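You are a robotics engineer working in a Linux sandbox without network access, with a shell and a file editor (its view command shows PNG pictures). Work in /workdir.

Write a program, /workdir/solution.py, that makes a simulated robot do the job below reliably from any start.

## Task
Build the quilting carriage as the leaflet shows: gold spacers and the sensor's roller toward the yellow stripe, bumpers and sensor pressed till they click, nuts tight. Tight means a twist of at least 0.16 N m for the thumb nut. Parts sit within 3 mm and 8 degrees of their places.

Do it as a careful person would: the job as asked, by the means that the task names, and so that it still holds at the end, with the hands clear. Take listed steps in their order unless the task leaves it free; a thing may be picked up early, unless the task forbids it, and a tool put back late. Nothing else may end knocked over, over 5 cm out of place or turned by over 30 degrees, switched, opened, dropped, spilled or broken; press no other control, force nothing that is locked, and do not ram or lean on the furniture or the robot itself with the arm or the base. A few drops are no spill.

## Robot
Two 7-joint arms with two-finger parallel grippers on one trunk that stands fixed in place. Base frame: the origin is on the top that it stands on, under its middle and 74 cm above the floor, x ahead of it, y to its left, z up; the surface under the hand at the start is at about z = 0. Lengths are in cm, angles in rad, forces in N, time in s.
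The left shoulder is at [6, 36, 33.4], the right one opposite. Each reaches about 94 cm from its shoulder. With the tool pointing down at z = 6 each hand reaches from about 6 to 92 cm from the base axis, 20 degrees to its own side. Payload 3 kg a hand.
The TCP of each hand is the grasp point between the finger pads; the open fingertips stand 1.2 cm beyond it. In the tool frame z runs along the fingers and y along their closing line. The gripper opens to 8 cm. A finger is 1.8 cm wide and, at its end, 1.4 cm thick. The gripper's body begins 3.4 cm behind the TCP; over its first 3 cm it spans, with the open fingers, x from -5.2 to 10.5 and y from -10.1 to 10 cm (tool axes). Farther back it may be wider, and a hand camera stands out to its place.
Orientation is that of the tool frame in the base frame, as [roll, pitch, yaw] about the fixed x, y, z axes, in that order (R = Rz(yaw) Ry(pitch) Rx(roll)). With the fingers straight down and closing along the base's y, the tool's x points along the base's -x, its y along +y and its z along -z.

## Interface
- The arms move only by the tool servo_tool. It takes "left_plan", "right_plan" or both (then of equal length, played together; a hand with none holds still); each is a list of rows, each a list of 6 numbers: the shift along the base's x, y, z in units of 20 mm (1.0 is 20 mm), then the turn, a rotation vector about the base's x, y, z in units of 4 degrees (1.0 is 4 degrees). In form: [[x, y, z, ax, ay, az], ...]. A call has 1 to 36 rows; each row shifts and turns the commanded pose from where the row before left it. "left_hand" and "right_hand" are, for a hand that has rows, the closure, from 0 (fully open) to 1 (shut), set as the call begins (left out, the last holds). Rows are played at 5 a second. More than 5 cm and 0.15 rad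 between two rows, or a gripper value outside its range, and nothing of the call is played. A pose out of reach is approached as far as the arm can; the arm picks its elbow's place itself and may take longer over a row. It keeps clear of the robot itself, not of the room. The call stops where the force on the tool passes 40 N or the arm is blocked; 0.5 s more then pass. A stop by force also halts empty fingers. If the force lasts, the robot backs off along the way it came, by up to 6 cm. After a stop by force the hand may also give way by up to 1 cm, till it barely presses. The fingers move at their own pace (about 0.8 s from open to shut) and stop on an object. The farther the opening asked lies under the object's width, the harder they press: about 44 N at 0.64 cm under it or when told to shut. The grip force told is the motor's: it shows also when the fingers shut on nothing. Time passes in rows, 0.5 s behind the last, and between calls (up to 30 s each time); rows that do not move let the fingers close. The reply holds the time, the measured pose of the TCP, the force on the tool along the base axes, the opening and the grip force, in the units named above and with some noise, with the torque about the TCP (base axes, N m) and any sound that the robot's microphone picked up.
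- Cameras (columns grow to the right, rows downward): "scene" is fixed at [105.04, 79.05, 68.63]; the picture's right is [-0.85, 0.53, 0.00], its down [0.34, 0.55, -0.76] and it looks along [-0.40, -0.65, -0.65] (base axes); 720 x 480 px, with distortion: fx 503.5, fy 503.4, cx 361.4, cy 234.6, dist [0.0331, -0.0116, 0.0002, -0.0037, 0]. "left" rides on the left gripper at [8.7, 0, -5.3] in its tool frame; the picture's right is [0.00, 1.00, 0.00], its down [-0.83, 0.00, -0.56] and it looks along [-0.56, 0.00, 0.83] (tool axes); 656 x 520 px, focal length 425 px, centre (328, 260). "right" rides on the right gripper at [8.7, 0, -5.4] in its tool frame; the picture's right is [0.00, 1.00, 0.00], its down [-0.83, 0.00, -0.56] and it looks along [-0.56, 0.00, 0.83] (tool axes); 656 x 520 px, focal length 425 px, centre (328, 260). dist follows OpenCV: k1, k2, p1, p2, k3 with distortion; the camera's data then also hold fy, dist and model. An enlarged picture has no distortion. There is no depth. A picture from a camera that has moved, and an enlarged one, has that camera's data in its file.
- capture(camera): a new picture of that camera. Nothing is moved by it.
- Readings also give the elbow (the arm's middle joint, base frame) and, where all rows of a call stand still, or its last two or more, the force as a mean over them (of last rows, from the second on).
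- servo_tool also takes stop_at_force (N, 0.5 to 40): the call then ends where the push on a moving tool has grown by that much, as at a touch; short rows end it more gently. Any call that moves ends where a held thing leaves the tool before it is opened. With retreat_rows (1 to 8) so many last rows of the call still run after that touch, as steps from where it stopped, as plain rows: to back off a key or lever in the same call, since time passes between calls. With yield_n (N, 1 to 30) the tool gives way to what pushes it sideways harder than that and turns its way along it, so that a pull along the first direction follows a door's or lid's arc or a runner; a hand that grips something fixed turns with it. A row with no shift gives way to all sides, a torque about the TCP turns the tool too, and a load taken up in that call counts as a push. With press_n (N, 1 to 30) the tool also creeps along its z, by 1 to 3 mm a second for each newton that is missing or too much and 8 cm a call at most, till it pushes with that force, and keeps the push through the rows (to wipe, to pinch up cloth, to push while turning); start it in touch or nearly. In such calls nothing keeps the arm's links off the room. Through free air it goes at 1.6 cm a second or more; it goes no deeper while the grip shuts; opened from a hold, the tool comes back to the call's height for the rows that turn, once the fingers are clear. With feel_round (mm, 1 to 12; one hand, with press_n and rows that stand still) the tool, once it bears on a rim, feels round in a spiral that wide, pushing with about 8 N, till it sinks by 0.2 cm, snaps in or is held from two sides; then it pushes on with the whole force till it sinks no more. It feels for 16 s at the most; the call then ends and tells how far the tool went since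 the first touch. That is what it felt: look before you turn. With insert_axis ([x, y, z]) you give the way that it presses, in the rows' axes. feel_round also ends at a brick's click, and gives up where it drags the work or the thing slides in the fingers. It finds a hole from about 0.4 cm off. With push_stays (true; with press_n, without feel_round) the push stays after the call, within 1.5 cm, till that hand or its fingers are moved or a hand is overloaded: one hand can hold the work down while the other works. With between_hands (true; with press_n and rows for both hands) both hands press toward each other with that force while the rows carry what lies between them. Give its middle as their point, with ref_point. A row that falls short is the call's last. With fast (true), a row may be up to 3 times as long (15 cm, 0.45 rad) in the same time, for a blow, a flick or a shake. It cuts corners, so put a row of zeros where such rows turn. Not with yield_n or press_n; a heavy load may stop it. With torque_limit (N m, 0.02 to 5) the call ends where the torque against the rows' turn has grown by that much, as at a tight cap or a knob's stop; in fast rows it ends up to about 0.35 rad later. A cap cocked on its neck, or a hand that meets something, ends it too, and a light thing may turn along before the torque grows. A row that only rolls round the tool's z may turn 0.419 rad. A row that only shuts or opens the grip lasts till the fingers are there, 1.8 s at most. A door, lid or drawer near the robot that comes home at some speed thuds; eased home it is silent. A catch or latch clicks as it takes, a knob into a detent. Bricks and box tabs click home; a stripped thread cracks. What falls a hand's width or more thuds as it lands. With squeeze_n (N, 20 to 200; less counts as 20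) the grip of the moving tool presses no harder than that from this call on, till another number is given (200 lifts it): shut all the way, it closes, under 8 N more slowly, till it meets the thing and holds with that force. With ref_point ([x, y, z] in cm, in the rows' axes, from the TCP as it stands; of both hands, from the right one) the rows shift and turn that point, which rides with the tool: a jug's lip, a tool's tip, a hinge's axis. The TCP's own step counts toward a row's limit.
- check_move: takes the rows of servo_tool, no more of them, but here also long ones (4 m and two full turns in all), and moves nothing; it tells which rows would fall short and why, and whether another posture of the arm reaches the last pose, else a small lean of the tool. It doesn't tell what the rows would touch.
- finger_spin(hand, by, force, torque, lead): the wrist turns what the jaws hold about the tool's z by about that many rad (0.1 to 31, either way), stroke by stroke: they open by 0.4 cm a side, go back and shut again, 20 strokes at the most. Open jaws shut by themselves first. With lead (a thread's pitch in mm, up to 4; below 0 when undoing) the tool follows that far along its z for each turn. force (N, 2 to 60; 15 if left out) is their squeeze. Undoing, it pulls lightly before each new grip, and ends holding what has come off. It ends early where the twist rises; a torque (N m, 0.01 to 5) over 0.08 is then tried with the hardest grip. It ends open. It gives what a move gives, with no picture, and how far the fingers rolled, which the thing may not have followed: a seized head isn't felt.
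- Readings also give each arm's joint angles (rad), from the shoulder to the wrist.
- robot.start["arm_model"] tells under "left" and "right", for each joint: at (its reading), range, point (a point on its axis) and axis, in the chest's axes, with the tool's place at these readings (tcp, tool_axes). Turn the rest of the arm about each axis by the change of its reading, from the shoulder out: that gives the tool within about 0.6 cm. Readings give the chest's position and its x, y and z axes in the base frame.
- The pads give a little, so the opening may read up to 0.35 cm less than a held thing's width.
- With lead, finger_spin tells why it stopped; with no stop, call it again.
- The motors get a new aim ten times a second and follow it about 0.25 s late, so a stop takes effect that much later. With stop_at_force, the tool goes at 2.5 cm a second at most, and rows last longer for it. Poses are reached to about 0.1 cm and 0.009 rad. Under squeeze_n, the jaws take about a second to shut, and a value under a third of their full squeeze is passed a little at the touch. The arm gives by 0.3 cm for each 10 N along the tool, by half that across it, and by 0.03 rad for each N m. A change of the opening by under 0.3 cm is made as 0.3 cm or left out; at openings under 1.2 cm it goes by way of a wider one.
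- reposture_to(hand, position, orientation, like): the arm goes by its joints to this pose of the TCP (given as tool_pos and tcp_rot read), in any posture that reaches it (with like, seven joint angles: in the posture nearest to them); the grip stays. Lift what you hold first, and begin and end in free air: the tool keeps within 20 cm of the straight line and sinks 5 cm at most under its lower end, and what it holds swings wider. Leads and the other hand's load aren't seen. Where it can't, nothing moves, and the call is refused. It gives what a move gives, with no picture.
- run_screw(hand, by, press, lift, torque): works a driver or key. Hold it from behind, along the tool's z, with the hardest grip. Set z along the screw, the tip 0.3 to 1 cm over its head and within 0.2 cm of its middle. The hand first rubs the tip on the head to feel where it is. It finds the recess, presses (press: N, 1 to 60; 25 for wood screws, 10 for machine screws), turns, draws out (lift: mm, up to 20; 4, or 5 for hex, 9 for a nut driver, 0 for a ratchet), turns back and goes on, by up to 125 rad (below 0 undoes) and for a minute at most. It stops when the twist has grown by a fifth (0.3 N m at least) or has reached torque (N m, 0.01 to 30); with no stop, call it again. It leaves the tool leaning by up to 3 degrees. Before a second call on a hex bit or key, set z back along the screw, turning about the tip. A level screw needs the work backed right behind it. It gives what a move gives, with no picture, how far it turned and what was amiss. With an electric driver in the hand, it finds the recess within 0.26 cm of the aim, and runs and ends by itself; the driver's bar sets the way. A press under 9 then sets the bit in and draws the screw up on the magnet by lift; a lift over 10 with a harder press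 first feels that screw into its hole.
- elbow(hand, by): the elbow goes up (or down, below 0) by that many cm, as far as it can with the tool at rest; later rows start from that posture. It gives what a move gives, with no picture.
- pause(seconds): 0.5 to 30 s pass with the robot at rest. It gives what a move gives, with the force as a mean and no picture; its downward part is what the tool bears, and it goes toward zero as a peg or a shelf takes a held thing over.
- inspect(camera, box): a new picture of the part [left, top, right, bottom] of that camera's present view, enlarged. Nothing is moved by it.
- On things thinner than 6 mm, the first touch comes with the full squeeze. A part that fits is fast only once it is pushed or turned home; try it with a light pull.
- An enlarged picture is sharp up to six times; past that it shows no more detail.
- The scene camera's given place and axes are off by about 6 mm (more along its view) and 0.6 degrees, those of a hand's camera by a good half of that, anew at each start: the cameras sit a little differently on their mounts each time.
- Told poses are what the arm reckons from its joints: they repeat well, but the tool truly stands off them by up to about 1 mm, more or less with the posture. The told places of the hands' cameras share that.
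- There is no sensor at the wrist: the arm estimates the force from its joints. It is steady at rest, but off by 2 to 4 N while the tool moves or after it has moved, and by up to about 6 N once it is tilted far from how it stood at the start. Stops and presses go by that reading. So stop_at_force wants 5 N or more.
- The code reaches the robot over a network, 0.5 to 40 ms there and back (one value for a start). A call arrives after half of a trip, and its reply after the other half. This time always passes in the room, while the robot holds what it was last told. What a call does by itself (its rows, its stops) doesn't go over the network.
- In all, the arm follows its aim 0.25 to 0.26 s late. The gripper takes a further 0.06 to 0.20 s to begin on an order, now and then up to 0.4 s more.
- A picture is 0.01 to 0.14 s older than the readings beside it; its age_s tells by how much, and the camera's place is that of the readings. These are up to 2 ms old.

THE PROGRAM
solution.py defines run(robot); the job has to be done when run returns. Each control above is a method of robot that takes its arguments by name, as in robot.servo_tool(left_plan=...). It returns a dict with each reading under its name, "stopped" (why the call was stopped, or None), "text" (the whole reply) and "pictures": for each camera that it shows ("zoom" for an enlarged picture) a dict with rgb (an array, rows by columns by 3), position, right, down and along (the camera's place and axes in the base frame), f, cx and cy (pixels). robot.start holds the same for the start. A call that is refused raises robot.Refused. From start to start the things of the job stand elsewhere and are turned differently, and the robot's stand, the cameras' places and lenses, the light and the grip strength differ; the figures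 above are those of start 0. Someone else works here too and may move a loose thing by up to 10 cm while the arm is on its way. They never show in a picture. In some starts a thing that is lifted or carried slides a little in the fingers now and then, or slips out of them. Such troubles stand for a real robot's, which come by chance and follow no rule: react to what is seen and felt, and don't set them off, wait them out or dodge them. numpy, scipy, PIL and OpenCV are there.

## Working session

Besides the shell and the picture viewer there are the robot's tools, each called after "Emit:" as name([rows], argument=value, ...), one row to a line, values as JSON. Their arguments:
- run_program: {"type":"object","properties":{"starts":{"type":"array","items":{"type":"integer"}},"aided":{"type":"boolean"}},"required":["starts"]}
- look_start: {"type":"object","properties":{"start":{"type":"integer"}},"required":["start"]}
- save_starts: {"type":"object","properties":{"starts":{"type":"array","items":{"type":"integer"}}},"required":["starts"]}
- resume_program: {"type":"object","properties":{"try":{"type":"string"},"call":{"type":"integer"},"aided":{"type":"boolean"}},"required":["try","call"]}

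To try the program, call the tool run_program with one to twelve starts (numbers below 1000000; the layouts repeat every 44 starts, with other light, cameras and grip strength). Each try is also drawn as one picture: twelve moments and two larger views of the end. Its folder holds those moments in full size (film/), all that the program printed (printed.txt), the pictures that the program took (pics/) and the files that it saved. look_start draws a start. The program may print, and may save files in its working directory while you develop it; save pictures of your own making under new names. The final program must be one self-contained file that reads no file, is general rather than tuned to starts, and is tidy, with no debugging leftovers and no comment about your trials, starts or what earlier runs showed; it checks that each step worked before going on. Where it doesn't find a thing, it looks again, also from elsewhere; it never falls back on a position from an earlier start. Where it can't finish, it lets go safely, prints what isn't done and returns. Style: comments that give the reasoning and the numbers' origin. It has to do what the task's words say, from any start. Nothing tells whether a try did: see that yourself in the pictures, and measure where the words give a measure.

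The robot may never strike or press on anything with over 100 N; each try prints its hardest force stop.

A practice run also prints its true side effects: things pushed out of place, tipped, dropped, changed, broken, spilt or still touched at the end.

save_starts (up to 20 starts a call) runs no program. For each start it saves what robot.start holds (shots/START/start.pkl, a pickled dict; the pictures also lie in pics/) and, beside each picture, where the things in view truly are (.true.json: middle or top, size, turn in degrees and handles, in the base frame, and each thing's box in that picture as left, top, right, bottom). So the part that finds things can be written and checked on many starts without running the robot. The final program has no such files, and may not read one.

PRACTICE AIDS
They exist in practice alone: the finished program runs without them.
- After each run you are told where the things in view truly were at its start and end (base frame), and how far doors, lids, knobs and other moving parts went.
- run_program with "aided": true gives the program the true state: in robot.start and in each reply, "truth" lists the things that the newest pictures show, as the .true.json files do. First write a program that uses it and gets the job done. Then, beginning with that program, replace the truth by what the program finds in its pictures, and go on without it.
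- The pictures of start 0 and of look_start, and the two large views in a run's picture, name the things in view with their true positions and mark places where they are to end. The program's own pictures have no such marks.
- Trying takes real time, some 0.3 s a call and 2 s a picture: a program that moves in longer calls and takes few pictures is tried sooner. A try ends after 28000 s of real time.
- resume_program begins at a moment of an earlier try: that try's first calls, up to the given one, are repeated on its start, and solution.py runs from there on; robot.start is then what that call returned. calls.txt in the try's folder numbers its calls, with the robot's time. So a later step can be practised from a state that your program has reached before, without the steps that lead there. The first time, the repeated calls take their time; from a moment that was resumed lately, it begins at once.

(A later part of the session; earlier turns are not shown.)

```bash
cd /workdir && cat src/a_head.py src/a_log.py src/e_arm.py
```

```text
"""Builds the quilting carriage in the leaflet's order: sensor, bumpers, spacers, wheels, washers, nuts.

Parts are found by colour in pictures from the hand cameras, and located by fitting their known
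outlines to the edges in enlarged pictures. Every grasp and every fit is checked by sight or feel.
Lengths are in cm, angles in degrees unless a name says otherwise, forces in N.
"""
import itertools

import cv2
import numpy as np
from scipy.optimize import least_squares
from scipy.spatial.transform import Rotation

UP = np.array([0.0, 0.0, 1.0])


def unit(v):
    return v / np.maximum(np.linalg.norm(v, axis=-1, keepdims=True), 1e-12)


def spin(vector):
    """Rotation matrix of a rotation vector in rad."""
    return cv2.Rodrigues(np.asarray(vector, float))[0]


def turn_z(degrees):
    return spin(np.radians(degrees) * UP)


def heading(degrees):
    return np.array([np.cos(np.radians(degrees)), np.sin(np.radians(degrees)), 0.0])


def bearing(v):
    return np.degrees(np.arctan2(v[1], v[0]))


def wrap(degrees):
    return (degrees + 180) % 360 - 180


def angle_between(a, b):
    return np.degrees(np.arccos(np.clip(unit(a) @ unit(b), -1, 1)))


def flat_distance(a, b):
    return np.hypot(a[0] - b[0], a[1] - b[1])


class Pose:
    """A rigid placement: position p and rotation matrix R."""

    def __init__(self, p=(0, 0, 0), R=None):
        self.p = np.array(p, float)
        self.R = np.eye(3) if R is None else np.array(R, float)

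    def __call__(self, points):
        return np.asarray(points, float) @ self.R.T + self.p

    def __matmul__(self, other):
        return Pose(self(other.p), self.R @ other.R)

    def local(self, points):
        return (np.asarray(points, float) - self.p) @ self.R

    def inverse(self):
        return Pose(-self.p @ self.R, self.R.T)

    def shifted(self, by):
        return Pose(self.p + by, self.R)

    @property
    def axis(self):
        return self.R[:, 2]

    @property
    def yaw(self):
        return bearing(self.R[:, 0])

    @property
    def tilt(self):
        return angle_between(self.axis, UP)


import time
T0=time.time(); np.set_printoptions(suppress=True,precision=2,linewidth=200)
def log(*a):
    with open("log.txt", "a") as f:
        print(*a, file=f)
N=[0]
def show(v,items,name):
    im=v.rgb.copy()
    for shape,pose in items:
        e=shape.outline(pose.local(v.camera.p)); P=pose(e[:,:3]); P=P[v.shows(P)]
        for u in v.project(P): cv2.circle(im,tuple((u*4).astype(int)),4,(0,255,255),-1,shift=2)
    N[0]+=1; cv2.imwrite(f'v{N[0]:03d}_{name}.jpg',im[...,::-1]); log(f'    [v{N[0]:03d}]')
def short(r):
    skip=('right_','chest','left_','right j','left j','time_s')
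    return [l for l in r['text'].split('\n') if not l.startswith(skip)],[k for k in r if not k.startswith(('left','right','chest','text','pictures','time'))]


# ---------------------------------------------------------------- the arms

CAMERA_AT = np.array([8.7, 0, -5.3])         # the hand camera in the tool frame
CAMERA_LOOKS = np.array([-0.562, 0, 0.827])
TIP = 1.3                                    # the fingertips touch down this far beyond the TCP
FULL_GAP = 8.0


class Trouble(Exception):
    """A step went wrong in a way that looking again and trying anew may mend."""


class Missing(Trouble):
    """A thing is not where it was believed to be."""


class Stance:
    """A tool pose with the closing line level.

    At yaw 0 the camera is on the robot's side of the hand and looks ahead. `lean` tips the hand
    about the closing line; above 0 it lifts the camera.
    """

    def __init__(self, p, yaw, lean=0.0):
        self.p, self.yaw, self.lean = np.array(p, float), float(yaw), float(lean)
        self.R = turn_z(yaw) @ spin([0, np.radians(lean), 0]) @ np.diag([-1.0, 1, -1])

    @property
    def pose(self):
        return Pose(self.p, self.R)

    def shifted(self, by):
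        return Stance(self.p + by, self.yaw, self.lean)

    def at_height(self, z):
        return Stance([self.p[0], self.p[1], z], self.yaw, self.lean)

    def toward(self, other, share):
        return Stance(self.p + share * (other.p - self.p), self.yaw + share * (other.yaw - self.yaw),
                      self.lean + share * (other.lean - self.lean))

    @staticmethod
    def placing(in_tool, point, yaw, lean=0.0):
        """The stance that brings a point of the tool frame to a point of the world."""
        return Stance(point - Stance(point, yaw, lean).R @ in_tool, yaw, lean)


def steps_along(stances, shift=3.0, turn=7.0):
    """Cuts a path into steps; the defaults stay under a row's limits of 5 cm and 0.15 rad."""
    steps = []
    for a, b in zip(stances, stances[1:]):
        need = max(np.linalg.norm(b.p - a.p) / shift, np.hypot(b.yaw - a.yaw, b.lean - a.lean) / turn)
        n = int(np.ceil(need - 1e-6))
        steps += [a.toward(b, (k + 1) / n) for k in range(n)]
    return steps


def rows_through(poses):
    """servo_tool rows (20 mm and 4 degrees a unit) from each pose to the next."""
    return [[*map(float, (b.p - a.p) / 2), *map(float, Rotation.from_matrix(b.R @ a.R.T).as_rotvec(degrees=True) / 4)]
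            for a, b in zip(poses, poses[1:])]


class Chain:
    """An arm's seven joints, as arm_model gives them."""

    def __init__(self, model, chest):
        self.at, self.axes = np.array(model["at"]), unit(np.array(model["axis"]))
        self.points = np.add(model["point"], chest)
        self.tool = Pose(np.add(model["tcp"], chest), Rotation.from_matrix(model["tool_axes"]).inv().as_matrix())

    def place(self, joints):
        """At these readings: a point on each joint's axis, those axes, and the tool's pose."""
        moved, points, axes = Pose(), [], []
        for point, axis, angle in zip(self.points, self.axes, joints - self.at):
            points.append(moved(point))
            axes.append(moved.R @ axis)
            R = spin(angle * axis)
            moved = moved @ Pose(point - R @ point, R)
        return np.array(points), np.array(axes), moved @ self.tool

    def toward(self, joints, goal):
        """The readings at a pose one row on. The robot gets there with the least turning of its joints."""
        for _ in range(3):
            points, axes, tool = self.place(joints)
            rates = np.c_[np.cross(axes, tool.p - points) / 100, axes]    # in m and rad
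            miss = np.r_[(goal.p - tool.p) / 100, Rotation.from_matrix(goal.R @ tool.R.T).as_rotvec()]
            joints = joints + rates @ np.linalg.solve(rates.T @ rates + 1e-5 * np.eye(6), miss)
        return joints


class Arm:
    def __init__(self, robot, side):
        self.robot, self.side = robot, side
        self.sign = 1 if side == "left" else -1
        self.chain = Chain(robot.start["arm_model"][side], robot.start["chest position"])
        self.shoulder = self.chain.points[0]
        self.berth = 0.8             # kept between the links and the leaflet, whose place is known to about 0.6 cm
        self.correction = Pose()     # from the camera's told pose to its true one
        self.bias = np.zeros(3)      # from the told position to the true one
        self.read(robot.start)
        self.aim = self.stance = None    # where the next rows start from, and the stance last asked for
        self.take_stock()
        self.wide = robot.start["pictures"].get(side) or robot.capture(camera=side)["pictures"][side]
        self.mount = self.pose.inverse() @ View(self.wide).told
        self.mat = None              # the mat's colour in this camera, for close pictures that show none of it
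        self.opening = self.gap
        self.parked = self.holding = False
        self.sounds = ""             # heard since this was last cleared

    def read(self, reply):
        self.reply = reply
        turned = Rotation.from_euler("xyz", reply[self.side + "_tcp_rot"]).as_matrix()
        self.pose = Pose(reply[self.side + "_tool_pos"] + self.bias, turned)
        self.gap = reply[self.side + "_finger_gap"]
        self.joints, self.elbow = reply[self.side + "_joint angles"], reply[self.side + "_elbow"]

    def middle_yaw(self, p):
        """The yaw in the middle of the last joint's range: 45 degrees inward of the arm."""
        return bearing(p - self.shoulder) - 45 * self.sign

    def unwound(self, p, yaw):
        """The same yaw, as the last joint gets there."""
        return self.middle_yaw(p) + wrap(yaw - self.middle_yaw(p))

    def wrist(self, stance):
        """The wrist's centre: 20.7 cm up the tool and 8.8 cm off its axis (arm_model), toward the shoulder."""
        z = stance.R[:, 2]
        on_axis = stance.p - 20.7 * z
        back = self.shoulder - on_axis
        return on_axis + 8.8 * unit(back - (back @ z) * z)

    def balls(self, wrist, elbow, left):
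        """Centres of the balls that cover the links: from the wrist to the elbow (the fifth) and up the upper arm.

        The last three are the bracket by which the forearm holds the wrist. The arms mirror each
        other, and on both it stands out to the inner side.
        """
        forearm = np.linspace(wrist, elbow, 5)
        bracket = forearm[:3] - self.sign * np.outer([8, 7.5, 4], left)
        return np.vstack([forearm, np.linspace(elbow, self.shoulder, 5)[1:-1], bracket])

    def links(self, stance):
        """The balls at a stance with the elbow on top; the links are 39.3 and 32.7 cm long."""
        wrist = self.wrist(stance)
        span = np.linalg.norm(self.shoulder - wrist)
        back = (self.shoulder - wrist) / span
        cosine = np.clip((39.3 ** 2 + span ** 2 - 32.7 ** 2) / (2 * 39.3 * span), -1, 1)
        elbow = wrist + 39.3 * (cosine * back + np.sqrt(1 - cosine ** 2) * unit(UP - back[2] * back))
        return self.balls(wrist, elbow, unit(np.cross(stance.R[:, 2], back)))

    def sweep(self, stances):
        """The balls as they truly are now, and as they will be at each step through these stances."""
        postures = [np.array(self.joints)]
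        for step in steps_along([self.stance] + stances):
            postures.append(self.chain.toward(postures[-1], step.pose))
        return np.array([self.balls(points[4], points[3], axes[5])
                         for points, axes, _ in map(self.chain.place, postures)])

    @property
    def sag(self):
        """How far the elbow is under the top of its circle, where `links` takes it to be."""
        return self.links(self.stance)[4, 2] - self.elbow[2]

    def lift_elbow(self):
        self.read(self.robot.elbow(hand=self.side, by=float(self.sag)))
        self.aim = self.pose
        log("ELBOW", self.side, self.sag, self.joints)

    def reposture(self, stance):
        """Goes to a stance by the joints, the third and fifth at 0 so that the elbow is on top. Tells if it could."""
        out = np.radians(bearing(stance.p - self.shoulder))
        like = np.array([-self.sign * out, 0.1, 0, 2.0, 0, 1.1, self.sign * (np.radians(stance.yaw) - out)])
        angles = Rotation.from_matrix(stance.R).as_euler("xyz")
        try:
            self.read(self.robot.reposture_to(hand=self.side, position=(stance.p - self.bias).tolist(),
                                              orientation=angles.tolist(), like=like.tolist()))
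        except self.robot.Refused:
            return False
        self.take_stock()
        log("UNWIND", self.side, self.sag, self.joints, self.reply["time_s"])
        return True

    def slack(self, stance):
        """How far (cm) a stance is from the ends of the arm's reach; 10 degrees of the last joint count as 1 cm."""
        stretch = np.linalg.norm(self.wrist(stance) - self.shoulder)    # the links fold from 20 to 71.9 cm
        twist = stance.yaw - self.middle_yaw(stance.p)                  # the joint turns 164 degrees either way
        swing = bearing(stance.p - self.shoulder)                       # from behind its foot the arm finds no way back
        # check_move keeps the hand's axis about 12 cm from its own foot, 20 from the other and 13 from the mast.
        keep_off = min(flat_distance(point, centre) - radius for point in (stance.p, stance.pose(-20 * UP))
                       for centre, radius in ((self.shoulder, 12), (self.shoulder * [1, -1, 1], 20), ((0, 0), 13)))
        return min(71.0 - stretch, stretch - 21.0, (152 - abs(twist)) / 10, (125 - abs(swing)) / 10, keep_off)

    def can_follow(self, stances):
        """Asks the robot whether the arm gets through these stances from where it is."""
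        steps = steps_along([self.stance] + stances, shift=15, turn=45)
        if not steps:
            return True
        try:
            reply = self.robot.check_move(**{self.side + "_plan": rows_through([self.aim] + [s.pose for s in steps])})
        except self.robot.Refused:
            return False
        return "would fall short" not in reply["text"]

    def play(self, poses, opening=None, **options):
        """One servo_tool call through these poses."""
        if opening is not None:
            self.opening, self.holding = opening, False
            options[self.side + "_hand"] = float(np.clip(1 - opening / FULL_GAP, 0, 1))
        self.parked = False
        rows = rows_through([self.aim] + poses)
        self.read(self.robot.servo_tool(**{self.side + "_plan": rows}, **options))
        self.aim = poses[-1]
        self.sounds += str(self.reply.get("heard", ""))
        self.berth += "leant on" in self.reply["text"]    # then it is nearer to things than was reckoned
        log("  ", self.side[0], len(rows), {k: v for k, v in options.items() if "hand" not in k} or "", self.pose.p.round(2), "miss", (self.pose.p - self.aim.p).round(2), "gap", self.gap, "q3", round(self.joints[2], 1), "sag", round(self.links(Stance(self.pose.p, bearing(self.pose.R[:, 1]) - 90, np.degrees(np.arcsin(-self.pose.axis @ heading(bearing(self.pose.R[:, 1]) - 90)))))[4, 2] - self.elbow[2]), (self.reply["stopped"] or "")[:75], self.reply.get("heard", ""))
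        # No part is held at a gap under 0.8 cm.
        if self.holding and (self.gap < 0.8 or "left the tool" in (self.reply["stopped"] or "")):
            self.holding = False
            self.take_stock()
            raise Missing("a part slipped out of the fingers")

    def take_stock(self):
        """Takes the measured pose for the commanded one, after a call that ended where the robot chose."""
        yaw = bearing(self.pose.R[:, 1]) - 90
        lean = np.degrees(np.arcsin(-self.pose.axis @ heading(yaw)))
        self.aim, self.stance = self.pose, Stance(self.pose.p, self.unwound(self.pose.p, yaw), lean)

    def move(self, stances, opening=None, shift=3.0, turn=7.0):
        """Goes through free air. Rows are relative, so each move starts from the measured pose."""
        steps, second_try = steps_along([self.stance] + stances, shift, turn) + stances[-1:], False
        while steps:
            batch, steps = steps[:36], steps[36:]
            self.play([s.pose for s in batch], opening)
            short = np.linalg.norm(self.pose.p - self.aim.p)
            self.aim, self.stance = self.pose, batch[-1]
            if self.reply["stopped"] or short > 0.5:
                self.take_stock()
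                if self.reply["stopped"] or second_try or short > 2.5:
                    raise Trouble(f"the {self.side} arm fell short: {self.reply['stopped'] or 'out of reach'}")
                steps, second_try = steps_along([self.stance, batch[-1]], shift, turn) + steps, True

    def approach(self, goal, heights):
        """Comes down over a stance in stages.

        The joints stick by about 1 mm, on the side that they came from. While they keep turning
        the same way that lag stays the same, and each stage takes out what the last one left.
        """
        for height in heights:
            self.move([goal.shifted(height * UP)], shift=1.2)

    def feel(self, goal, force=6.0, step=0.4):
        """Goes straight to a stance but stops at a touch; short steps touch gently. Tells whether it touched."""
        start = self.stance
        steps = steps_along([start, goal], max(step, np.linalg.norm(goal.p - start.p) / 35))
        self.play([s.pose for s in steps] + [goal.pose], stop_at_force=force)
        self.stance = goal
        if self.reply["stopped"]:
            self.take_stock()
            self.stance = Stance(self.pose.p, goal.yaw, goal.lean)
        return bool(self.reply["stopped"])

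    def set_fingers(self, opening):
        """A row that only works the fingers lasts till they are there."""
        self.play([self.aim], opening)

    def lift_off(self, opening):
        self.set_fingers(opening)
        self.move([self.stance.shifted(1.5 * UP)], shift=0.5)
        self.move([self.stance.shifted(3.5 * UP)])

    def spin(self, by, torque):
        """Turns a nut down its thread by so many rad. Gives how far the fingers went and whether it bore the torque."""
        self.read(self.robot.finger_spin(hand=self.side, by=by, lead=10 * PITCH, torque=torque))
        self.take_stock()
        log("spin", by, torque, self.pose.p, round(self.stance.yaw), self.gap, self.reply["fingers rolled"], self.reply["strokes"], self.reply["stopped"], self.reply["time_s"], round(time.time() - T0))
        return self.reply["fingers rolled"], "torque asked for" in self.reply["text"]

    def look(self, point=None, half=None):
        """A picture; with a point, enlarged to `half` cm round it."""
        if point is None:
            picture = self.robot.capture(camera=self.side)["pictures"][self.side]
        else:
            wide = self.wide
            size = np.array(wide["rgb"].shape[1::-1], float)
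            c = (self.pose @ self.mount).local(point)
            middle = np.array([wide["cx"], wide["cy"]]) + wide["f"] * c[:2] / c[2]
            box = size * np.clip(2 * half * wide["f"] / c[2] / size[1], 1 / 6, 0.95)    # sharp up to six times
            corner = np.clip(middle - box / 2, 0, size - box)
            reply = self.robot.inspect(camera=self.side, box=[int(v) for v in (*corner, *(corner + box))])
            picture = reply["pictures"]["zoom"]
        return View({**picture, "position": picture["position"] + self.bias}, self.correction, self.pose, self.gap,
                    None if point is None else self.mat)
```

```bash
cd /workdir && cat src/f_world.py src/i_plan.py
```

```text
# ---------------------------------------------------------------- what is on the table

def box_points(x, y, z, step):
    """Points on a box's faces, no more than `step` apart."""
    axes = [np.linspace(a, b, int(np.ceil((b - a) / step)) + 1) for a, b in (x, y, z)]
    grid = np.stack(np.meshgrid(*axes, indexing="ij"), -1).reshape(-1, 3)
    return grid[((grid == grid.min(0)) | (grid == grid.max(0))).any(1)]


# A finger is 1.8 cm wide, 1.4 cm thick at the end and thicker farther back.
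FINGER = np.vstack([box_points((-0.9, 0.9), (0, 1.4), (-1.0, TIP - 0.03), 0.6),
                    box_points((-1.1, 1.1), (0.7, 2.6), (-3.4, -1.6), 1.1)])


def finger_points(gap):
    """Both fingers in the tool frame."""
    finger = FINGER + [0, gap / 2, 0]
    return np.vstack([finger, finger * [1, -1, 1]])


# The hand's underside, as measured by touch: body, back, camera, wrist.
HAND_POINTS = np.vstack([box_points((-3.2, 3.2), (-10.2, 10.2), (-3.4, -3.4), 1.3),
                         box_points((-5.3, -5.3), (-10.2, 10.2), (-9, -4.4), 1.6),
                         box_points((3.2, 3.2), (-10.2, 10.2), (-9, -5), 2.1),
                         box_points((4.6, 9.8), (-4, 4), (-5.0, -5.0), 1.35),
                         box_points((10.6, 10.6), (-4, 4), (-9, -6), 1.6),
                         np.c_[regular(5.6, 12), np.full(12, -12)], np.c_[regular(5.6, 12), np.full(12, -18)]])
LINK_RADII = np.array([6.5, 6.5, 7, 8, 9, 8, 7.5, 7, 6, 5, 5.5])    # round Arm.balls; the elbow is the thickest

# The leaflet is an A3 sheet that leans back at 60 degrees; its frame lies in the middle of its lower edge.
LEAFLET_HALF, LEAFLET_TOP, LEAFLET_DEPTH, LEAFLET_FOOT = 21.0, 26.0, 15.0, 19.0
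LEAFLET_FACE = np.array([np.sin(np.pi / 3), 0, np.cos(np.pi / 3)])


class Slab:
    """A board or the plate."""

    def __init__(self, pose, half, top):
        self.pose, self.half, self.top = pose, np.array(half), top

    def outside(self, points):
        """How far points lie outside its outline; below 0 inside."""
        over = np.abs((np.asarray(points)[..., :2] - self.pose.p[:2]) @ self.pose.R[:2, :2]) - self.half
        return np.linalg.norm(np.maximum(over, 0), axis=-1) + np.minimum(over.max(-1), 0)


class Part:
    """A loose part: first only a spot of its colour, later a measured pose."""

    def __init__(self, kind, pose, score=1.0, doubtful=False, located=False):
        self.kind, self.pose, self.score = kind, pose, score
        self.doubtful, self.located = doubtful, located

    @property
    def level(self):
        return self.located and self.pose.tilt < 4

    @property
    def mountable(self):
        """Whether it can go onto the plate from how it lies."""
        return self.located and self.pose.tilt < (SENSOR_RESTS + 10 if self.kind is SENSOR else 4)

    def posts(self):
        """Upright cylinders (x, y, radius, top) that cover it."""
        kind, pose = self.kind, self.pose
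        if not self.located:
            return [[*pose.p[:2], kind.radius + 0.3, pose.p[2] + kind.above + 0.6]]
        hull = pose(kind.shape.hull)
        if kind is SENSOR:
            box, roller = hull[kind.shape.hull[:, 0] < 1.48], hull[kind.shape.hull[:, 0] > 1.48]
            return [[*pose(at)[:2], r, piece[:, 2].max()]
                    for at, r, piece in (([0, -1, 0], 1.9, box), ([0, 1, 0], 1.9, box), ([2.6, 0, 0], 1.1, roller))]
        return [[*pose.p[:2], np.linalg.norm(hull[:, :2] - pose.p[:2], axis=1).max(), hull[:, 2].max()]]


class World:
    def __init__(self, plate):
        self.plate = Slab(plate, PLATE_HALF, PLATE_TOP)
        self.boards = []                            # the holder board and the tray
        self.leaflet = plate @ Pose([-15, 0, 0])    # nearer than it can stand, till it has been seen
        self.parts = []                             # loose ones
        self.fitted = []                            # those on the plate
        self.bumps = []                             # posts for unknown things that the fingers have met
        self.chart = self.bare = self.cloth = None  # maps of the open mat and of the quilt

    @property
    def slabs(self):
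        return self.boards + [self.plate]

    def on_plate(self, xy, z):
        return self.plate.pose([*xy, z])

    def move_plate(self, pose):
        for part in self.fitted:
            part.pose = pose @ self.plate.pose.inverse() @ part.pose
        self.plate.pose = pose

    def loose(self, kind):
        """How many parts of a kind are not yet fitted."""
        return kind.count - sum(part.kind is kind for part in self.fitted)

    def add(self, part):
        """Lists a part in the place of earlier signs of it."""
        self.parts = [other for other in self.parts if other.kind is not part.kind
                      or flat_distance(other.pose.p, part.pose.p) > 1.4] + [part]

    def hidden(self, points, eye):
        """Which points the fitted parts hide from an eye."""
        hidden = np.zeros(len(points), bool)
        for part in self.fitted:
            if flat_distance(points.T, part.pose.p).min() < 7:
                hidden |= part.kind.shape.hides(part.pose.local(points), part.pose.local(eye))
        return hidden

    def screened(self, point, eye):
        """The hidden share of a 2 cm disc round a point."""
        return self.hidden(point + np.c_[regular(1.0, 8), np.zeros(8)], eye).mean()

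    def way_out(self, part):
        """The level shift that takes a part from under the fitted parts that overhang it."""
        shift = np.zeros(3)
        for x, y, r, top in self.fitted_posts():
            away = (part.pose.p - [x, y, 0]) * [1, 1, 0]
            overlap = r + part.posts()[0][2] + 0.1 - np.linalg.norm(away)
            if top > part.pose.p[2] + 1.2 and overlap > np.linalg.norm(shift):
                shift = overlap * unit(away)
        return shift

    def floors_near(self, point, reach, kind):
        """The levels that the lowest point of a part within `reach` of a point may rest on."""
        outside = [(slab.outside(point), slab.top) for slab in self.slabs]
        levels = {top for distance, top in outside if distance < reach}
        if all(distance > -reach for distance, _ in outside):
            levels.add(0.0)
        if kind is WASHER and any(flat_distance(point, peg) < reach for peg in self.pegs()):
            levels.add(PEG_TOP)
        levels |= {round(top, 2) for x, y, r, top in self.fitted_posts()
                   if flat_distance(point, (x, y)) < r + reach - kind.radius}
        if kind is NUT and any(flat_distance(point, self.on_plate(at, 0)) < reach for at in STUDS):
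            levels.add(STUD_TOP - NUT_START)
        if kind.shoulder < kind.below:    # its stem or pegs may stand in holes
            levels |= {top + kind.shoulder - kind.below for top in levels if top >= PLATE_TOP}
        return sorted(levels)

    def patch(self, box, margin):
        """The corners of a rectangle on the plate with a margin, in short pieces."""
        x0, x1, y0, y1 = np.add(box, (-margin, margin, -margin, margin))
        cuts = np.linspace(y0, y1, 12)
        return [self.plate.pose(np.c_[rectangle(x0, x1, a, b), [PLATE_TOP] * 4]) for a, b in zip(cuts, cuts[1:])]

    def pegs(self):
        return [self.boards[0].pose([*at, PEG_TOP]) for at in PEGS] if self.boards else []

    def fitted_posts(self):
        return [post for part in self.fitted for post in part.posts()]

    def posts(self, ignore=()):
        studs = [[*self.on_plate(at, 0)[:2], 0.45, STUD_TOP] for at in STUDS]
        pegs = [[*peg[:2], 0.65, PEG_TOP + 0.3] for peg in self.pegs()
                if all(flat_distance(peg, part.pose.p) > 1 for part in ignore)]
        parts = [part for part in self.parts + self.fitted if part not in ignore and not part.doubtful]
        return np.array(studs + pegs + self.bumps + [post for part in parts for post in part.posts()])

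    def leaflet_sheet(self):
        """The corners of the leaflet's sheet, in tiles."""
        slope = np.array([-LEAFLET_DEPTH, 0, LEAFLET_TOP])
        return [self.leaflet([(a + i) / 4 * slope + [0, (b + j) / 3 * LEAFLET_HALF, 0] for i in (0, 1) for j in (0, 1)])
                for a in range(4) for b in range(-3, 3)]

    def leaflet_room(self, points):
        q = self.leaflet.local(points)
        return np.maximum.reduce([q @ LEAFLET_FACE, np.abs(q[..., 1]) - LEAFLET_HALF,
                                  q[..., 2] - LEAFLET_TOP, -LEAFLET_FOOT - q[..., 0]])

    def link_room(self, balls):
        """The least room between the leaflet's sheet and an arm's balls (..., n, 3)."""
        q, slope = self.leaflet.local(balls), np.array([-LEAFLET_DEPTH, 0, LEAFLET_TOP])
        nearest = np.clip(q @ slope / (slope @ slope), 0, 1)[..., None] * slope
        nearest[..., 1] = np.clip(q[..., 1], -LEAFLET_HALF, LEAFLET_HALF)
        return (np.linalg.norm(q - nearest, axis=-1) - LINK_RADII).min(-1)

    def room(self, points, posts, side=0.15):
        """The least room that points (..., n, 3) have over or beside the things on the table.

        Things count as solid down to the table, so room here means room all the way up too.
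        `side` is the doubt about where their sides are.
        """
        z = points[..., 2]
        room = self.leaflet_room(points) - 0.8
        for slab in self.slabs:
            room = np.minimum(room, np.maximum(slab.outside(points) - side, z - slab.top))
        low, high = points.reshape(-1, 3).min(0), points.reshape(-1, 3).max(0)
        for x, y, r, top in posts:
            if top > low[2] - 2 and low[0] - r - 2 < x < high[0] + r + 2 and low[1] - r - 2 < y < high[1] + r + 2:
                beside = np.hypot(points[..., 0] - x, points[..., 1] - y) - r - side
                room = np.minimum(room, np.maximum(beside, z - top - 0.1))
        return room.min(-1)

    def hand_room(self, arm, stance, posts):
        """The room round the hand's body, the camera and the arm."""
        hand, links = stance.pose(HAND_POINTS), arm.links(stance)
        if self.cloth is not None:
            cells = np.clip(self.chart.cell(hand), 0, np.array(self.cloth.shape) - 1)
            hand[:, 2] -= 1.0 * self.cloth[cells[:, 0], cells[:, 1]]    # the quilt is under 1 cm thick
        return min(self.room(hand, posts, side=0.7), hand[:, 2].min(), links[0, 2] - LINK_RADII[0] - 3,
                   self.link_room(links) - arm.berth - 0.5)    # the elbow is seldom quite on top

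    def passable(self, arm, stances):
        """Whether the links keep off the leaflet on a way, in the postures that the arm will truly take."""
        room = self.link_room(arm.sweep(stances))
        log("     sweep", arm.side, room.min().round(1), room[0].round(1), room[-1].round(1)) if room.min() < 2 else 0
        return room.min() > min(arm.berth, room[0] - 0.1)

    def route(self, arm, goal, carried=(), down=0.0):
        """Stances that take the hand to a goal: up, across and down, as low as is clear. None if there are none.

        The arm must be able to go on `down` from there.
        """
        start, posts, fingers = arm.stance, self.posts(ignore=carried), finger_points(arm.gap)
        if carried:    # a box that holds any of the parts
            fingers = np.vstack([fingers, box_points((-2.4, 2.4), (-2.4, 2.4), (0, 2.3), 1.2)])

        def margin(stance):
            """The room beyond what travel wants: 1 cm round the hand and 0.5 cm round the fingers."""
            return min(arm.slack(stance) + 0.3, self.hand_room(arm, stance, posts) - min(1.0, stance.p[2] / 10),
                       self.room(stance.pose(fingers), posts) - 0.5)

        # At 9 cm a held part clears the finished stacks, which are 5.8 cm high.
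        near = flat_distance(start.p, goal.p) < 3 and np.hypot(goal.yaw - start.yaw, goal.lean - start.lean) < 25
        for height in (0, 9, 14, 20, 28, 36)[0 if near else 1:]:
            a, b = start.at_height(max(start.p[2], height)), goal.at_height(max(goal.p[2], height))
            if arm.slack(b) < -0.3:
                break
            # Beside the leaflet the ends of the way are tight at any height; the rest need not be roomier than they.
            needed = max(-0.9, min(0, margin(a) - 0.05, margin(b) - 0.05)) if height > 9 else 0
            middle = a.toward(b, 0.5)
            out, ahead = unit((middle.p - arm.shoulder) * [1, 1, 0]), 10 * self.leaflet.R[:, 0]
            for way in ([], [middle.shifted(14 * out)], [middle.shifted(-8 * out)],
                        [a.shifted(ahead)], [b.shifted(ahead)], [a.shifted(ahead), b.shifted(ahead)]):
                path = [a] + way + [b, goal]
                clear = all(margin(step) > needed for step in steps_along(path[:-1], 2.5, 15)[:-1])
                if clear and self.passable(arm, path + [goal.shifted(-down * UP)]) and arm.can_follow(path):
                    return path
        return None


# ---------------------------------------------------------------- planning grips and places

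LEANS = (-33, -25, -15, 0, 15, 30, 42, 51)    # beyond these the camera or the hand's back meets the table
OVER_FLOOR = 0.16          # under the fingertips; the arm's height is good to about 1 mm
DEEPEST = 1.0              # a part's middle may lie this far beyond the TCP and still be on the pads
FLAT_DEPTH = TIP + 0.05    # a washer that lies flat is planned for from here; the fingertips then feel for the floor
SETTLES = 20               # let go within this of level, a part falls level; the first to topple is a nut, at about 35
TOPPLES = 106              # up to here it stays on its side; a nut that leans farther falls on its head
# How far beyond the TCP a level part is held: the fingertips must clear what it is to be seated on.
DEPTHS = {SENSOR: 0.62, BUMPER: 0.58, GOLD: 0.86, ROUND: 0.86, WHEEL: 0.66, WASHER: 0.9, NUT: 0.6}
STEM_TIP = np.array([0, 0, -BUMPER.below])


class Grip:
    """A way to hold a part: the stance, the opening to come down with, and the part's pose in the tool frame.

    A rough grip is not square to the part, which turns as the fingers close. It serves to get a part into the open.
    """

    def __init__(self, arm, part, stance, width, opening, room, rough):
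        self.arm, self.part, self.stance = arm, part, stance
        self.width, self.opening, self.room, self.rough = width, opening, room, rough
        self.origin = part.pose
        self.held = stance.pose.inverse() @ part.pose

    def pitch(self, lean=0.0):
        """How far the part's axis tips toward the heading when the hand leans by `lean`."""
        axis = Stance(UP, 0, lean).R @ self.held.axis
        pitch = np.degrees(np.arctan2(axis[0], axis[2]))
        return wrap(2 * pitch) / 2 if self.part.kind.two_sided else pitch

    def tilt(self, lean=0.0):
        tilt = Pose(R=Stance(UP, 0, lean).R @ self.held.R).tilt
        return min(tilt, 180 - tilt) if self.part.kind.two_sided else tilt


class Landing:
    """Where a held part is to be let go: the stance, the part's pose once it has settled, and perhaps a hole."""
< truncated lines 285-286 >
...None):
        self.stance, self.rest, self.hole = stance, rest, hole


class Slot:
    """A place for a part: its seat on the plate, and the stud's tip or the holes by which it is sighted."""

    def __init__(self, kind, at, seat):
        self.kind, self.at, self.seat = kind, at, seat
        self.on_stud = kind not in (SENSOR, BUMPER)
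        self.entry = STUD_TOP if self.on_stud else PLATE_TOP
        marks = {SENSOR: holes_shape(0.34, SENSOR_HOLES), BUMPER: holes_shape(0.44), WASHER: STACK, NUT: STACK}
        self.mark = marks.get(kind, STUD)

    def pose(self, world):
        return world.plate.pose @ Pose([*self.at, self.seat + self.kind.shoulder])

    def __str__(self):
        return f"{self.kind.name} at ({self.at[0]:g}, {self.at[1]:g}) on the plate"


def leaflet_order():
    """The leaflet's steps. Each seat is the top of the part below: 1.2, 1.6 and 0.3 cm thick."""
    slots = [Slot(SENSOR, (0, 0), PLATE_TOP)] + [Slot(BUMPER, at, PLATE_TOP) for at in BUMPER_HOLES]
    slots += [Slot(GOLD if at[0] > 0 else ROUND, at, PLATE_TOP) for at in STUDS]
    return slots + [Slot(kind, at, seat) for kind, seat in ((WHEEL, 2.2), (WASHER, 3.8), (NUT, 4.15)) for at in STUDS]


def stance_room(world, arm, stance, gaps, posts):
    """The least room round the fingers (at each gap) and the hand; below 0 if the stance won't do."""
    if arm.slack(stance) < 0.3:
        return -1.0
    fingers = stance.pose(np.vstack([finger_points(gap) for gap in gaps]))
    room = world.room(fingers, posts, side=0.1)
    return room if room < 0 else min(room, world.hand_room(arm, stance, posts) - 0.15)


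def tip_drop(lean):
    """How far the lowest corner of a finger lies under the TCP."""
    return TIP * np.cos(np.radians(lean)) + 0.9 * abs(np.sin(np.radians(lean)))


def square_lines(part):
    """(yaw, width, point between the pads) for each line along which the fingers close squarely on a part."""
    kind, pose = part.kind, part.pose
    if kind is SENSOR:    # by its ends, or by its faces if it stands on an end
        side, width = (pose.R[:, 1], kind.width) if abs(pose.R[2, 1]) < 0.5 else (pose.axis, 1.7)
        return [(bearing(side) + turn, width, pose.p) for turn in (-90, 90)]
    if min(pose.tilt, 180 - pose.tilt) < 5:
        return [(pose.yaw + turn, kind.width, pose.p) for turn in range(0, 360, kind.period or 15)]
    yaw = bearing(pose.axis)
    # A bumper is taken high on its head, so that leaning fingers clear the board when it is stood up.
    lines = [(yaw + turn, 2 * kind.radius, pose(0.4 * UP * (kind is BUMPER))) for turn in (0, 180)]
    if abs(pose.tilt - 90) < 10 and kind is not WASHER:    # on its side, it can also be taken by its ends
        lines += [(yaw + turn, kind.above + kind.below, pose((kind.above - kind.below) / 2 * UP)) for turn in (90, -90)]
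    return lines


def rough_lines(part):
    """The same for any direction, and also a little off the part's middle."""
    lines = []
    for yaw, aside in itertools.product(range(0, 360, 15), (0, -0.35, 0.35, -0.7, 0.7)):
        across = (part.kind.shape.hull @ part.pose.R.T) @ heading(yaw + 90)
        middle = part.pose.p + (across.max() + across.min()) / 2 * heading(yaw + 90) + aside * heading(yaw)
        lines.append((yaw, np.ptp(across), middle))
    # A washer on its rim must not turn flat to the pads: it is too thin to be told from empty fingers.
    return [line for line in lines if part.kind is not WASHER or line[1] > 1.9]


def grips(world, part, arms, leans=LEANS, rough=False):
    """All grips on a part that leave room round the hand, each as deep as the things round it allow."""
    kind, posts, found = part.kind, world.posts(ignore=[part]), []
    # The very tips will do for a washer. They also get a nut from between the stacks, over which the hand has to stay.
    by_tips = kind is WASHER or (kind is NUT and rough and part.pose.tilt > 175)
    lines = rough_lines(part) if rough else square_lines(part)
    for arm, (yaw, width, middle), lean in itertools.product(arms, lines, leans):
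        # A leaning finger reaches lowest with one corner, so the part is taken toward that corner.
        # The sensor stands high enough without that, and has to be pressed in its middle.
        aside = 0 if kind is SENSOR else -0.55 * np.clip(lean / 20, -1, 1)
        depths = sorted({DEPTHS[kind], 0.75, 0.88, DEEPEST})
        if by_tips and abs(lean) <= 15:
            depths.append(FLAT_DEPTH + abs(lean) / 150)    # at a lean of 15 that corner is 1 mm lower
        for depth in depths:
            stance = Stance.placing(np.array([aside, 0, depth]), middle, yaw, lean)
            stance.yaw = arm.unwound(stance.p, yaw)
            if depth < DEPTHS[kind] or stance.p[2] - tip_drop(lean) < OVER_FLOOR - 0.03:
                continue
            rooms = [(stance_room(world, arm, stance, (width, gap), posts), gap) for gap in (width + 1.2, width + 0.6)]
            room, opening = rooms[0] if rooms[0][0] > min(0.15, rooms[1][0] - 0.01) else rooms[1]
            if room > 0.1:
                found.append(Grip(arm, part, stance, width, opening, room, rough))
                break
    return found


def finger_room(world, grip):
    """How far (cm, up to 1.5) the open fingers stay from other parts and from studs."""
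    fingers = grip.stance.pose(finger_points(grip.opening))
    posts = world.posts(ignore=[grip.part])
    beside = np.hypot(fingers[:, None, 0] - posts[:, 0], fingers[:, None, 1] - posts[:, 1]) - posts[:, 2]
    return min(1.5, np.maximum(beside, fingers[:, None, 2] - posts[:, 3]).min())


def effort(arm, stance):
    """A small cost for far turning, for changing arms and for the ends of the reach."""
    slack = arm.slack(stance)
    cramped = 0.3 * max(0, 2.5 - slack) + 0.04 * max(0, 8 - slack)
    return abs(stance.yaw - arm.stance.yaw) / 400 + 0.2 * arm.parked + cramped


def lean_cost(lean):
    return (lean / (33 if lean < 0 else 51)) ** 4


def grip_cost(world, grip):
    """Deep, upright and central grips with room to spare and a free view are the best."""
    shallow = 3 * (grip.held.p[2] - DEPTHS[grip.part.kind])
    tight = 0.4 * (grip.opening - grip.width < 1) - 0.5 * finger_room(world, grip) - 2 * min(grip.room, 0.15)
    askew = abs(grip.held.p[0]) + grip.width / 2 if grip.rough else 0
    blind = world.screened(grip.origin.p, grip.stance.pose(CAMERA_AT) + 5 * UP)
    return effort(grip.arm, grip.stance) + lean_cost(grip.stance.lean) + shallow + tight + askew + blind


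def stances_over(world, grip, point, leans, yaws, in_part=(0, 0, 0)):
    """(stance, room) for each way to bring a point of the held part to a point of the world."""
    posts, arm, found = world.posts(ignore=[grip.part]), grip.arm, []
    for yaw, lean in itertools.product(yaws, leans):
        stance = Stance.placing(grip.held(in_part), point, yaw, lean)
        stance.yaw = arm.unwound(stance.p, yaw)
        found.append((stance, stance_room(world, arm, stance, (grip.width + 0.9,), posts)))
    return [(stance, room) for stance, room in found if room > 0.08]


def release_height(grip, slot):
    """The TCP's height for letting go. The fingertips stop 1.5 mm over the seat; a washer slides down the rest."""
    return max(slot.seat + slot.kind.shoulder + grip.held.p[2] + 0.03, slot.seat + TIP + 0.15)


def mounting_stance(world, grip, slot):
    """The best stance for seating a held part, or None."""
    arm, seated = grip.arm, slot.pose(world)
    if slot.kind is SENSOR:
        yaws = [seated.yaw - Pose(R=Stance(UP, 0).R @ grip.held.R).yaw]
    else:
        yaws = grip.stance.yaw + np.arange(0, 360, 15)
    # Tried a little high, since the fingers do come close to the plate and to the parts below.
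    raised = release_height(grip, slot) + 0.2 - (seated.p[2] + grip.held.p[2])
    options = [(stance, room) for stance, room in stances_over(world, grip, seated.p + raised * UP, (0,), yaws)
               if arm.slack(stance.at_height(10)) > 0.3]

    def cost(option):
        stance, room = option
        twist = stance.yaw - arm.middle_yaw(stance.p)
        # A nut is to get a long first stroke, clockwise.
        wound = abs(twist - 70) / 100 if slot.kind is NUT else abs(twist) / 600
        return abs(stance.yaw - grip.stance.yaw) / 400 - min(room, 0.4) + wound

    return min(options, key=cost)[0] if options else None


def mounting_plans(world, part, slot, arms):
    """Grips along a part's axis by which it goes onto the plate; they have no landing."""
    point = slot.pose(world).p
    arms = [arm for arm in arms if arm.slack(Stance(point + UP, arm.middle_yaw(point))) > 0]
    leans = (0,) if part.level else (part.pose.tilt, -part.pose.tilt)
    for grip in sorted(grips(world, part, arms, leans), key=lambda grip: grip_cost(world, grip)):
        deep = grip.held.p[2] < DEPTHS[part.kind] + 0.2 or part.kind is WASHER
        if deep and grip.tilt() < 5 and mounting_stance(world, grip, slot):
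            yield grip, None


def hole_landing(world, grip):
    """Stands a held bumper in a spare hole of the holder board, in which it rights itself from 20 degrees."""
    options = []
    for at in HOLDER_HOLES:
        hole = world.boards[0].pose([*at, HOLDER_TOP])
        others = world.posts(ignore=[grip.part])
        if (np.hypot(*(others[:, :2] - hole[:2]).T) - others[:, 2]).min() < 1.5:
            continue
        leans = [lean for lean in range(-38, 40, 4) if grip.tilt(lean) < 16]
        for stance, room in stances_over(world, grip, hole - 0.4 * UP, leans, range(0, 360, 15), STEM_TIP):
            cost = grip.tilt(stance.lean) / 15 - 2 * min(room, 0.6) + effort(grip.arm, stance)
            options.append((cost, len(options), Landing(stance, Pose(hole + BUMPER.shoulder * UP), hole)))
    return min(options)[2] if options else None


def standing_plans(world, part, arms):
    """Ways to stand a lying bumper up: taken with the hand leaning far one way, put in with it leaning the other."""
    leans = [lean for lean in (51, 46, 41, 30, 15) if part.pose.tilt - lean < 52]
    steep = [grip for grip in grips(world, part, arms, leans) if grip.tilt(-38) < 16 or grip.tilt(0) < 40]
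    steep.sort(key=lambda grip: grip.tilt(-33) / 15 - 2 * min(grip.room, 0.3) + effort(grip.arm, grip.stance))
    for grip in steep:
        landing = hole_landing(world, grip)
        if landing:
            yield grip, landing


def free_spots(world, part, arm, lean):
    """Flat, bare places on the mat or the tray within an arm's reach: the roomiest and handiest first, 5 cm apart."""
    points = world.chart.points(0)[::4, ::4].reshape(-1, 3)
    on_tray = -world.boards[1].outside(points)
    on_mat = np.minimum.reduce([world.bare[::4, ::4].ravel() - 2] + [slab.outside(points) for slab in world.slabs])
    points[on_tray > 0, 2] = TRAY_TOP
    posts = world.posts(ignore=[part])
    others = (np.hypot(points[:, None, 0] - posts[:, 0], points[:, None, 1] - posts[:, 1]) - posts[:, 2]).min(1)
    radius = np.minimum.reduce([np.maximum(on_tray, on_mat), others, world.leaflet_room(points) - 4])
    way = 0.05 * flat_distance(points.T, world.plate.pose.p) + 0.02 * flat_distance(points.T, part.pose.p)
    spots = []
    for k in np.argsort(way - np.minimum(radius, 6.5)):
        point = points[k]
        if radius[k] < part.kind.radius + 2 or any(flat_distance(point, other) <= 5 for other in spots + [part.pose.p]):
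            continue
        yaws = arm.middle_yaw(point) + np.array([-135, -45, 45, 135])
        if any(arm.slack(Stance(point + 5 * UP, yaw, lean)) > 2 for yaw in yaws):
            spots.append(point)
        if len(spots) == 14:
            break
    return spots


def flat_landings(world, grip, lean):
    """Ways to lay a held part in a free place with the hand at a lean."""
    kind, arm = grip.part.kind, grip.arm
    R = Stance(UP, 0, lean).R
    height = max(kind.shape.lowest(R @ grip.held.R) + 0.05, tip_drop(lean) + OVER_FLOOR + (R @ grip.held.p)[2])
    for point in free_spots(world, grip.part, arm, lean):
        options = stances_over(world, grip, point + height * UP, (lean,), range(0, 360, 30))
        options.sort(key=lambda option: abs(option[0].yaw - grip.stance.yaw) / 400 - 3 * min(option[1], 0.3))
        # Once a round part lies level its yaw is of no account.
        for stance, _ in options[:1 if grip.tilt(lean) < SETTLES and not kind.period else None]:
            rest = stance.R @ grip.held.R
            if grip.tilt(lean) < SETTLES:
                rest = turn_z(Pose(R=rest).yaw) @ spin([0, np.radians(SENSOR_RESTS if kind is SENSOR else 0), 0])
            if arm.slack(stance.shifted(5 * UP)) > 0.5:
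                yield Landing(stance, Pose(point + kind.shape.lowest(rest) * UP, rest))


def relaying_plans(world, part, arms, suits, rough=False):
    """Ways to lay a part in a free place, turned toward level as far as two leans of the hand allow."""
    options = []
    for grip in grips(world, part, arms, (-25, 0, 20, 40) if rough else LEANS, rough):
        cost = grip_cost(world, grip)
        for lean in [grip.stance.lean] + ([] if rough else list(range(-34, 52, 5))):
            left = grip.tilt(lean)
            if part.kind is BUMPER:    # it does not stand without a hole, so it is laid on its side
                unrest = abs(left - 90) / 15
            else:
                unrest = left / 15 + 5 * (left > SETTLES) + 5 * (left > TOPPLES)
            options.append((cost + lean_cost(lean) + unrest, len(options), grip, lean))
    tried = set()
    for _, _, grip, lean in sorted(options):
        # Finding landings takes time, so only the best of each family of like options is worked out.
        way = (grip.arm.side, round(lean / 15), round(grip.stance.yaw / 90 if part.level else grip.pitch(lean) / 30))
        if way not in tried and len(tried) < 12:
            tried.add(way)
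            for landing in itertools.islice(flat_landings(world, grip, lean), 60):
                if rough or suits(landing.rest):
                    yield grip, landing
                    break


def plans(world, part, slot, arms):
    """(grip, landing) pairs that bring a part nearer to its slot, the best first. No slot: just out of the way."""
    def next_plans():
        if part.mountable:
            return mounting_plans(world, part, slot, arms)
        return standing_plans(world, part, arms if part.kind is BUMPER else [])

    def suits(rest):
        """Whether the next step could be made from there, with room to spare."""
        actual, part.pose = part.pose, rest
        try:
            last_stop = part.mountable or part.kind is BUMPER
            return not last_stop or any(grip.room > 0.15 for grip, _ in itertools.islice(next_plans(), 3))
        finally:
            part.pose = actual

    if slot is not None:
        yield from next_plans()
        yield from relaying_plans(world, part, arms, suits)
    yield from relaying_plans(world, part, arms, lambda rest: True)
    yield from relaying_plans(world, part, arms, None, rough=True)
```

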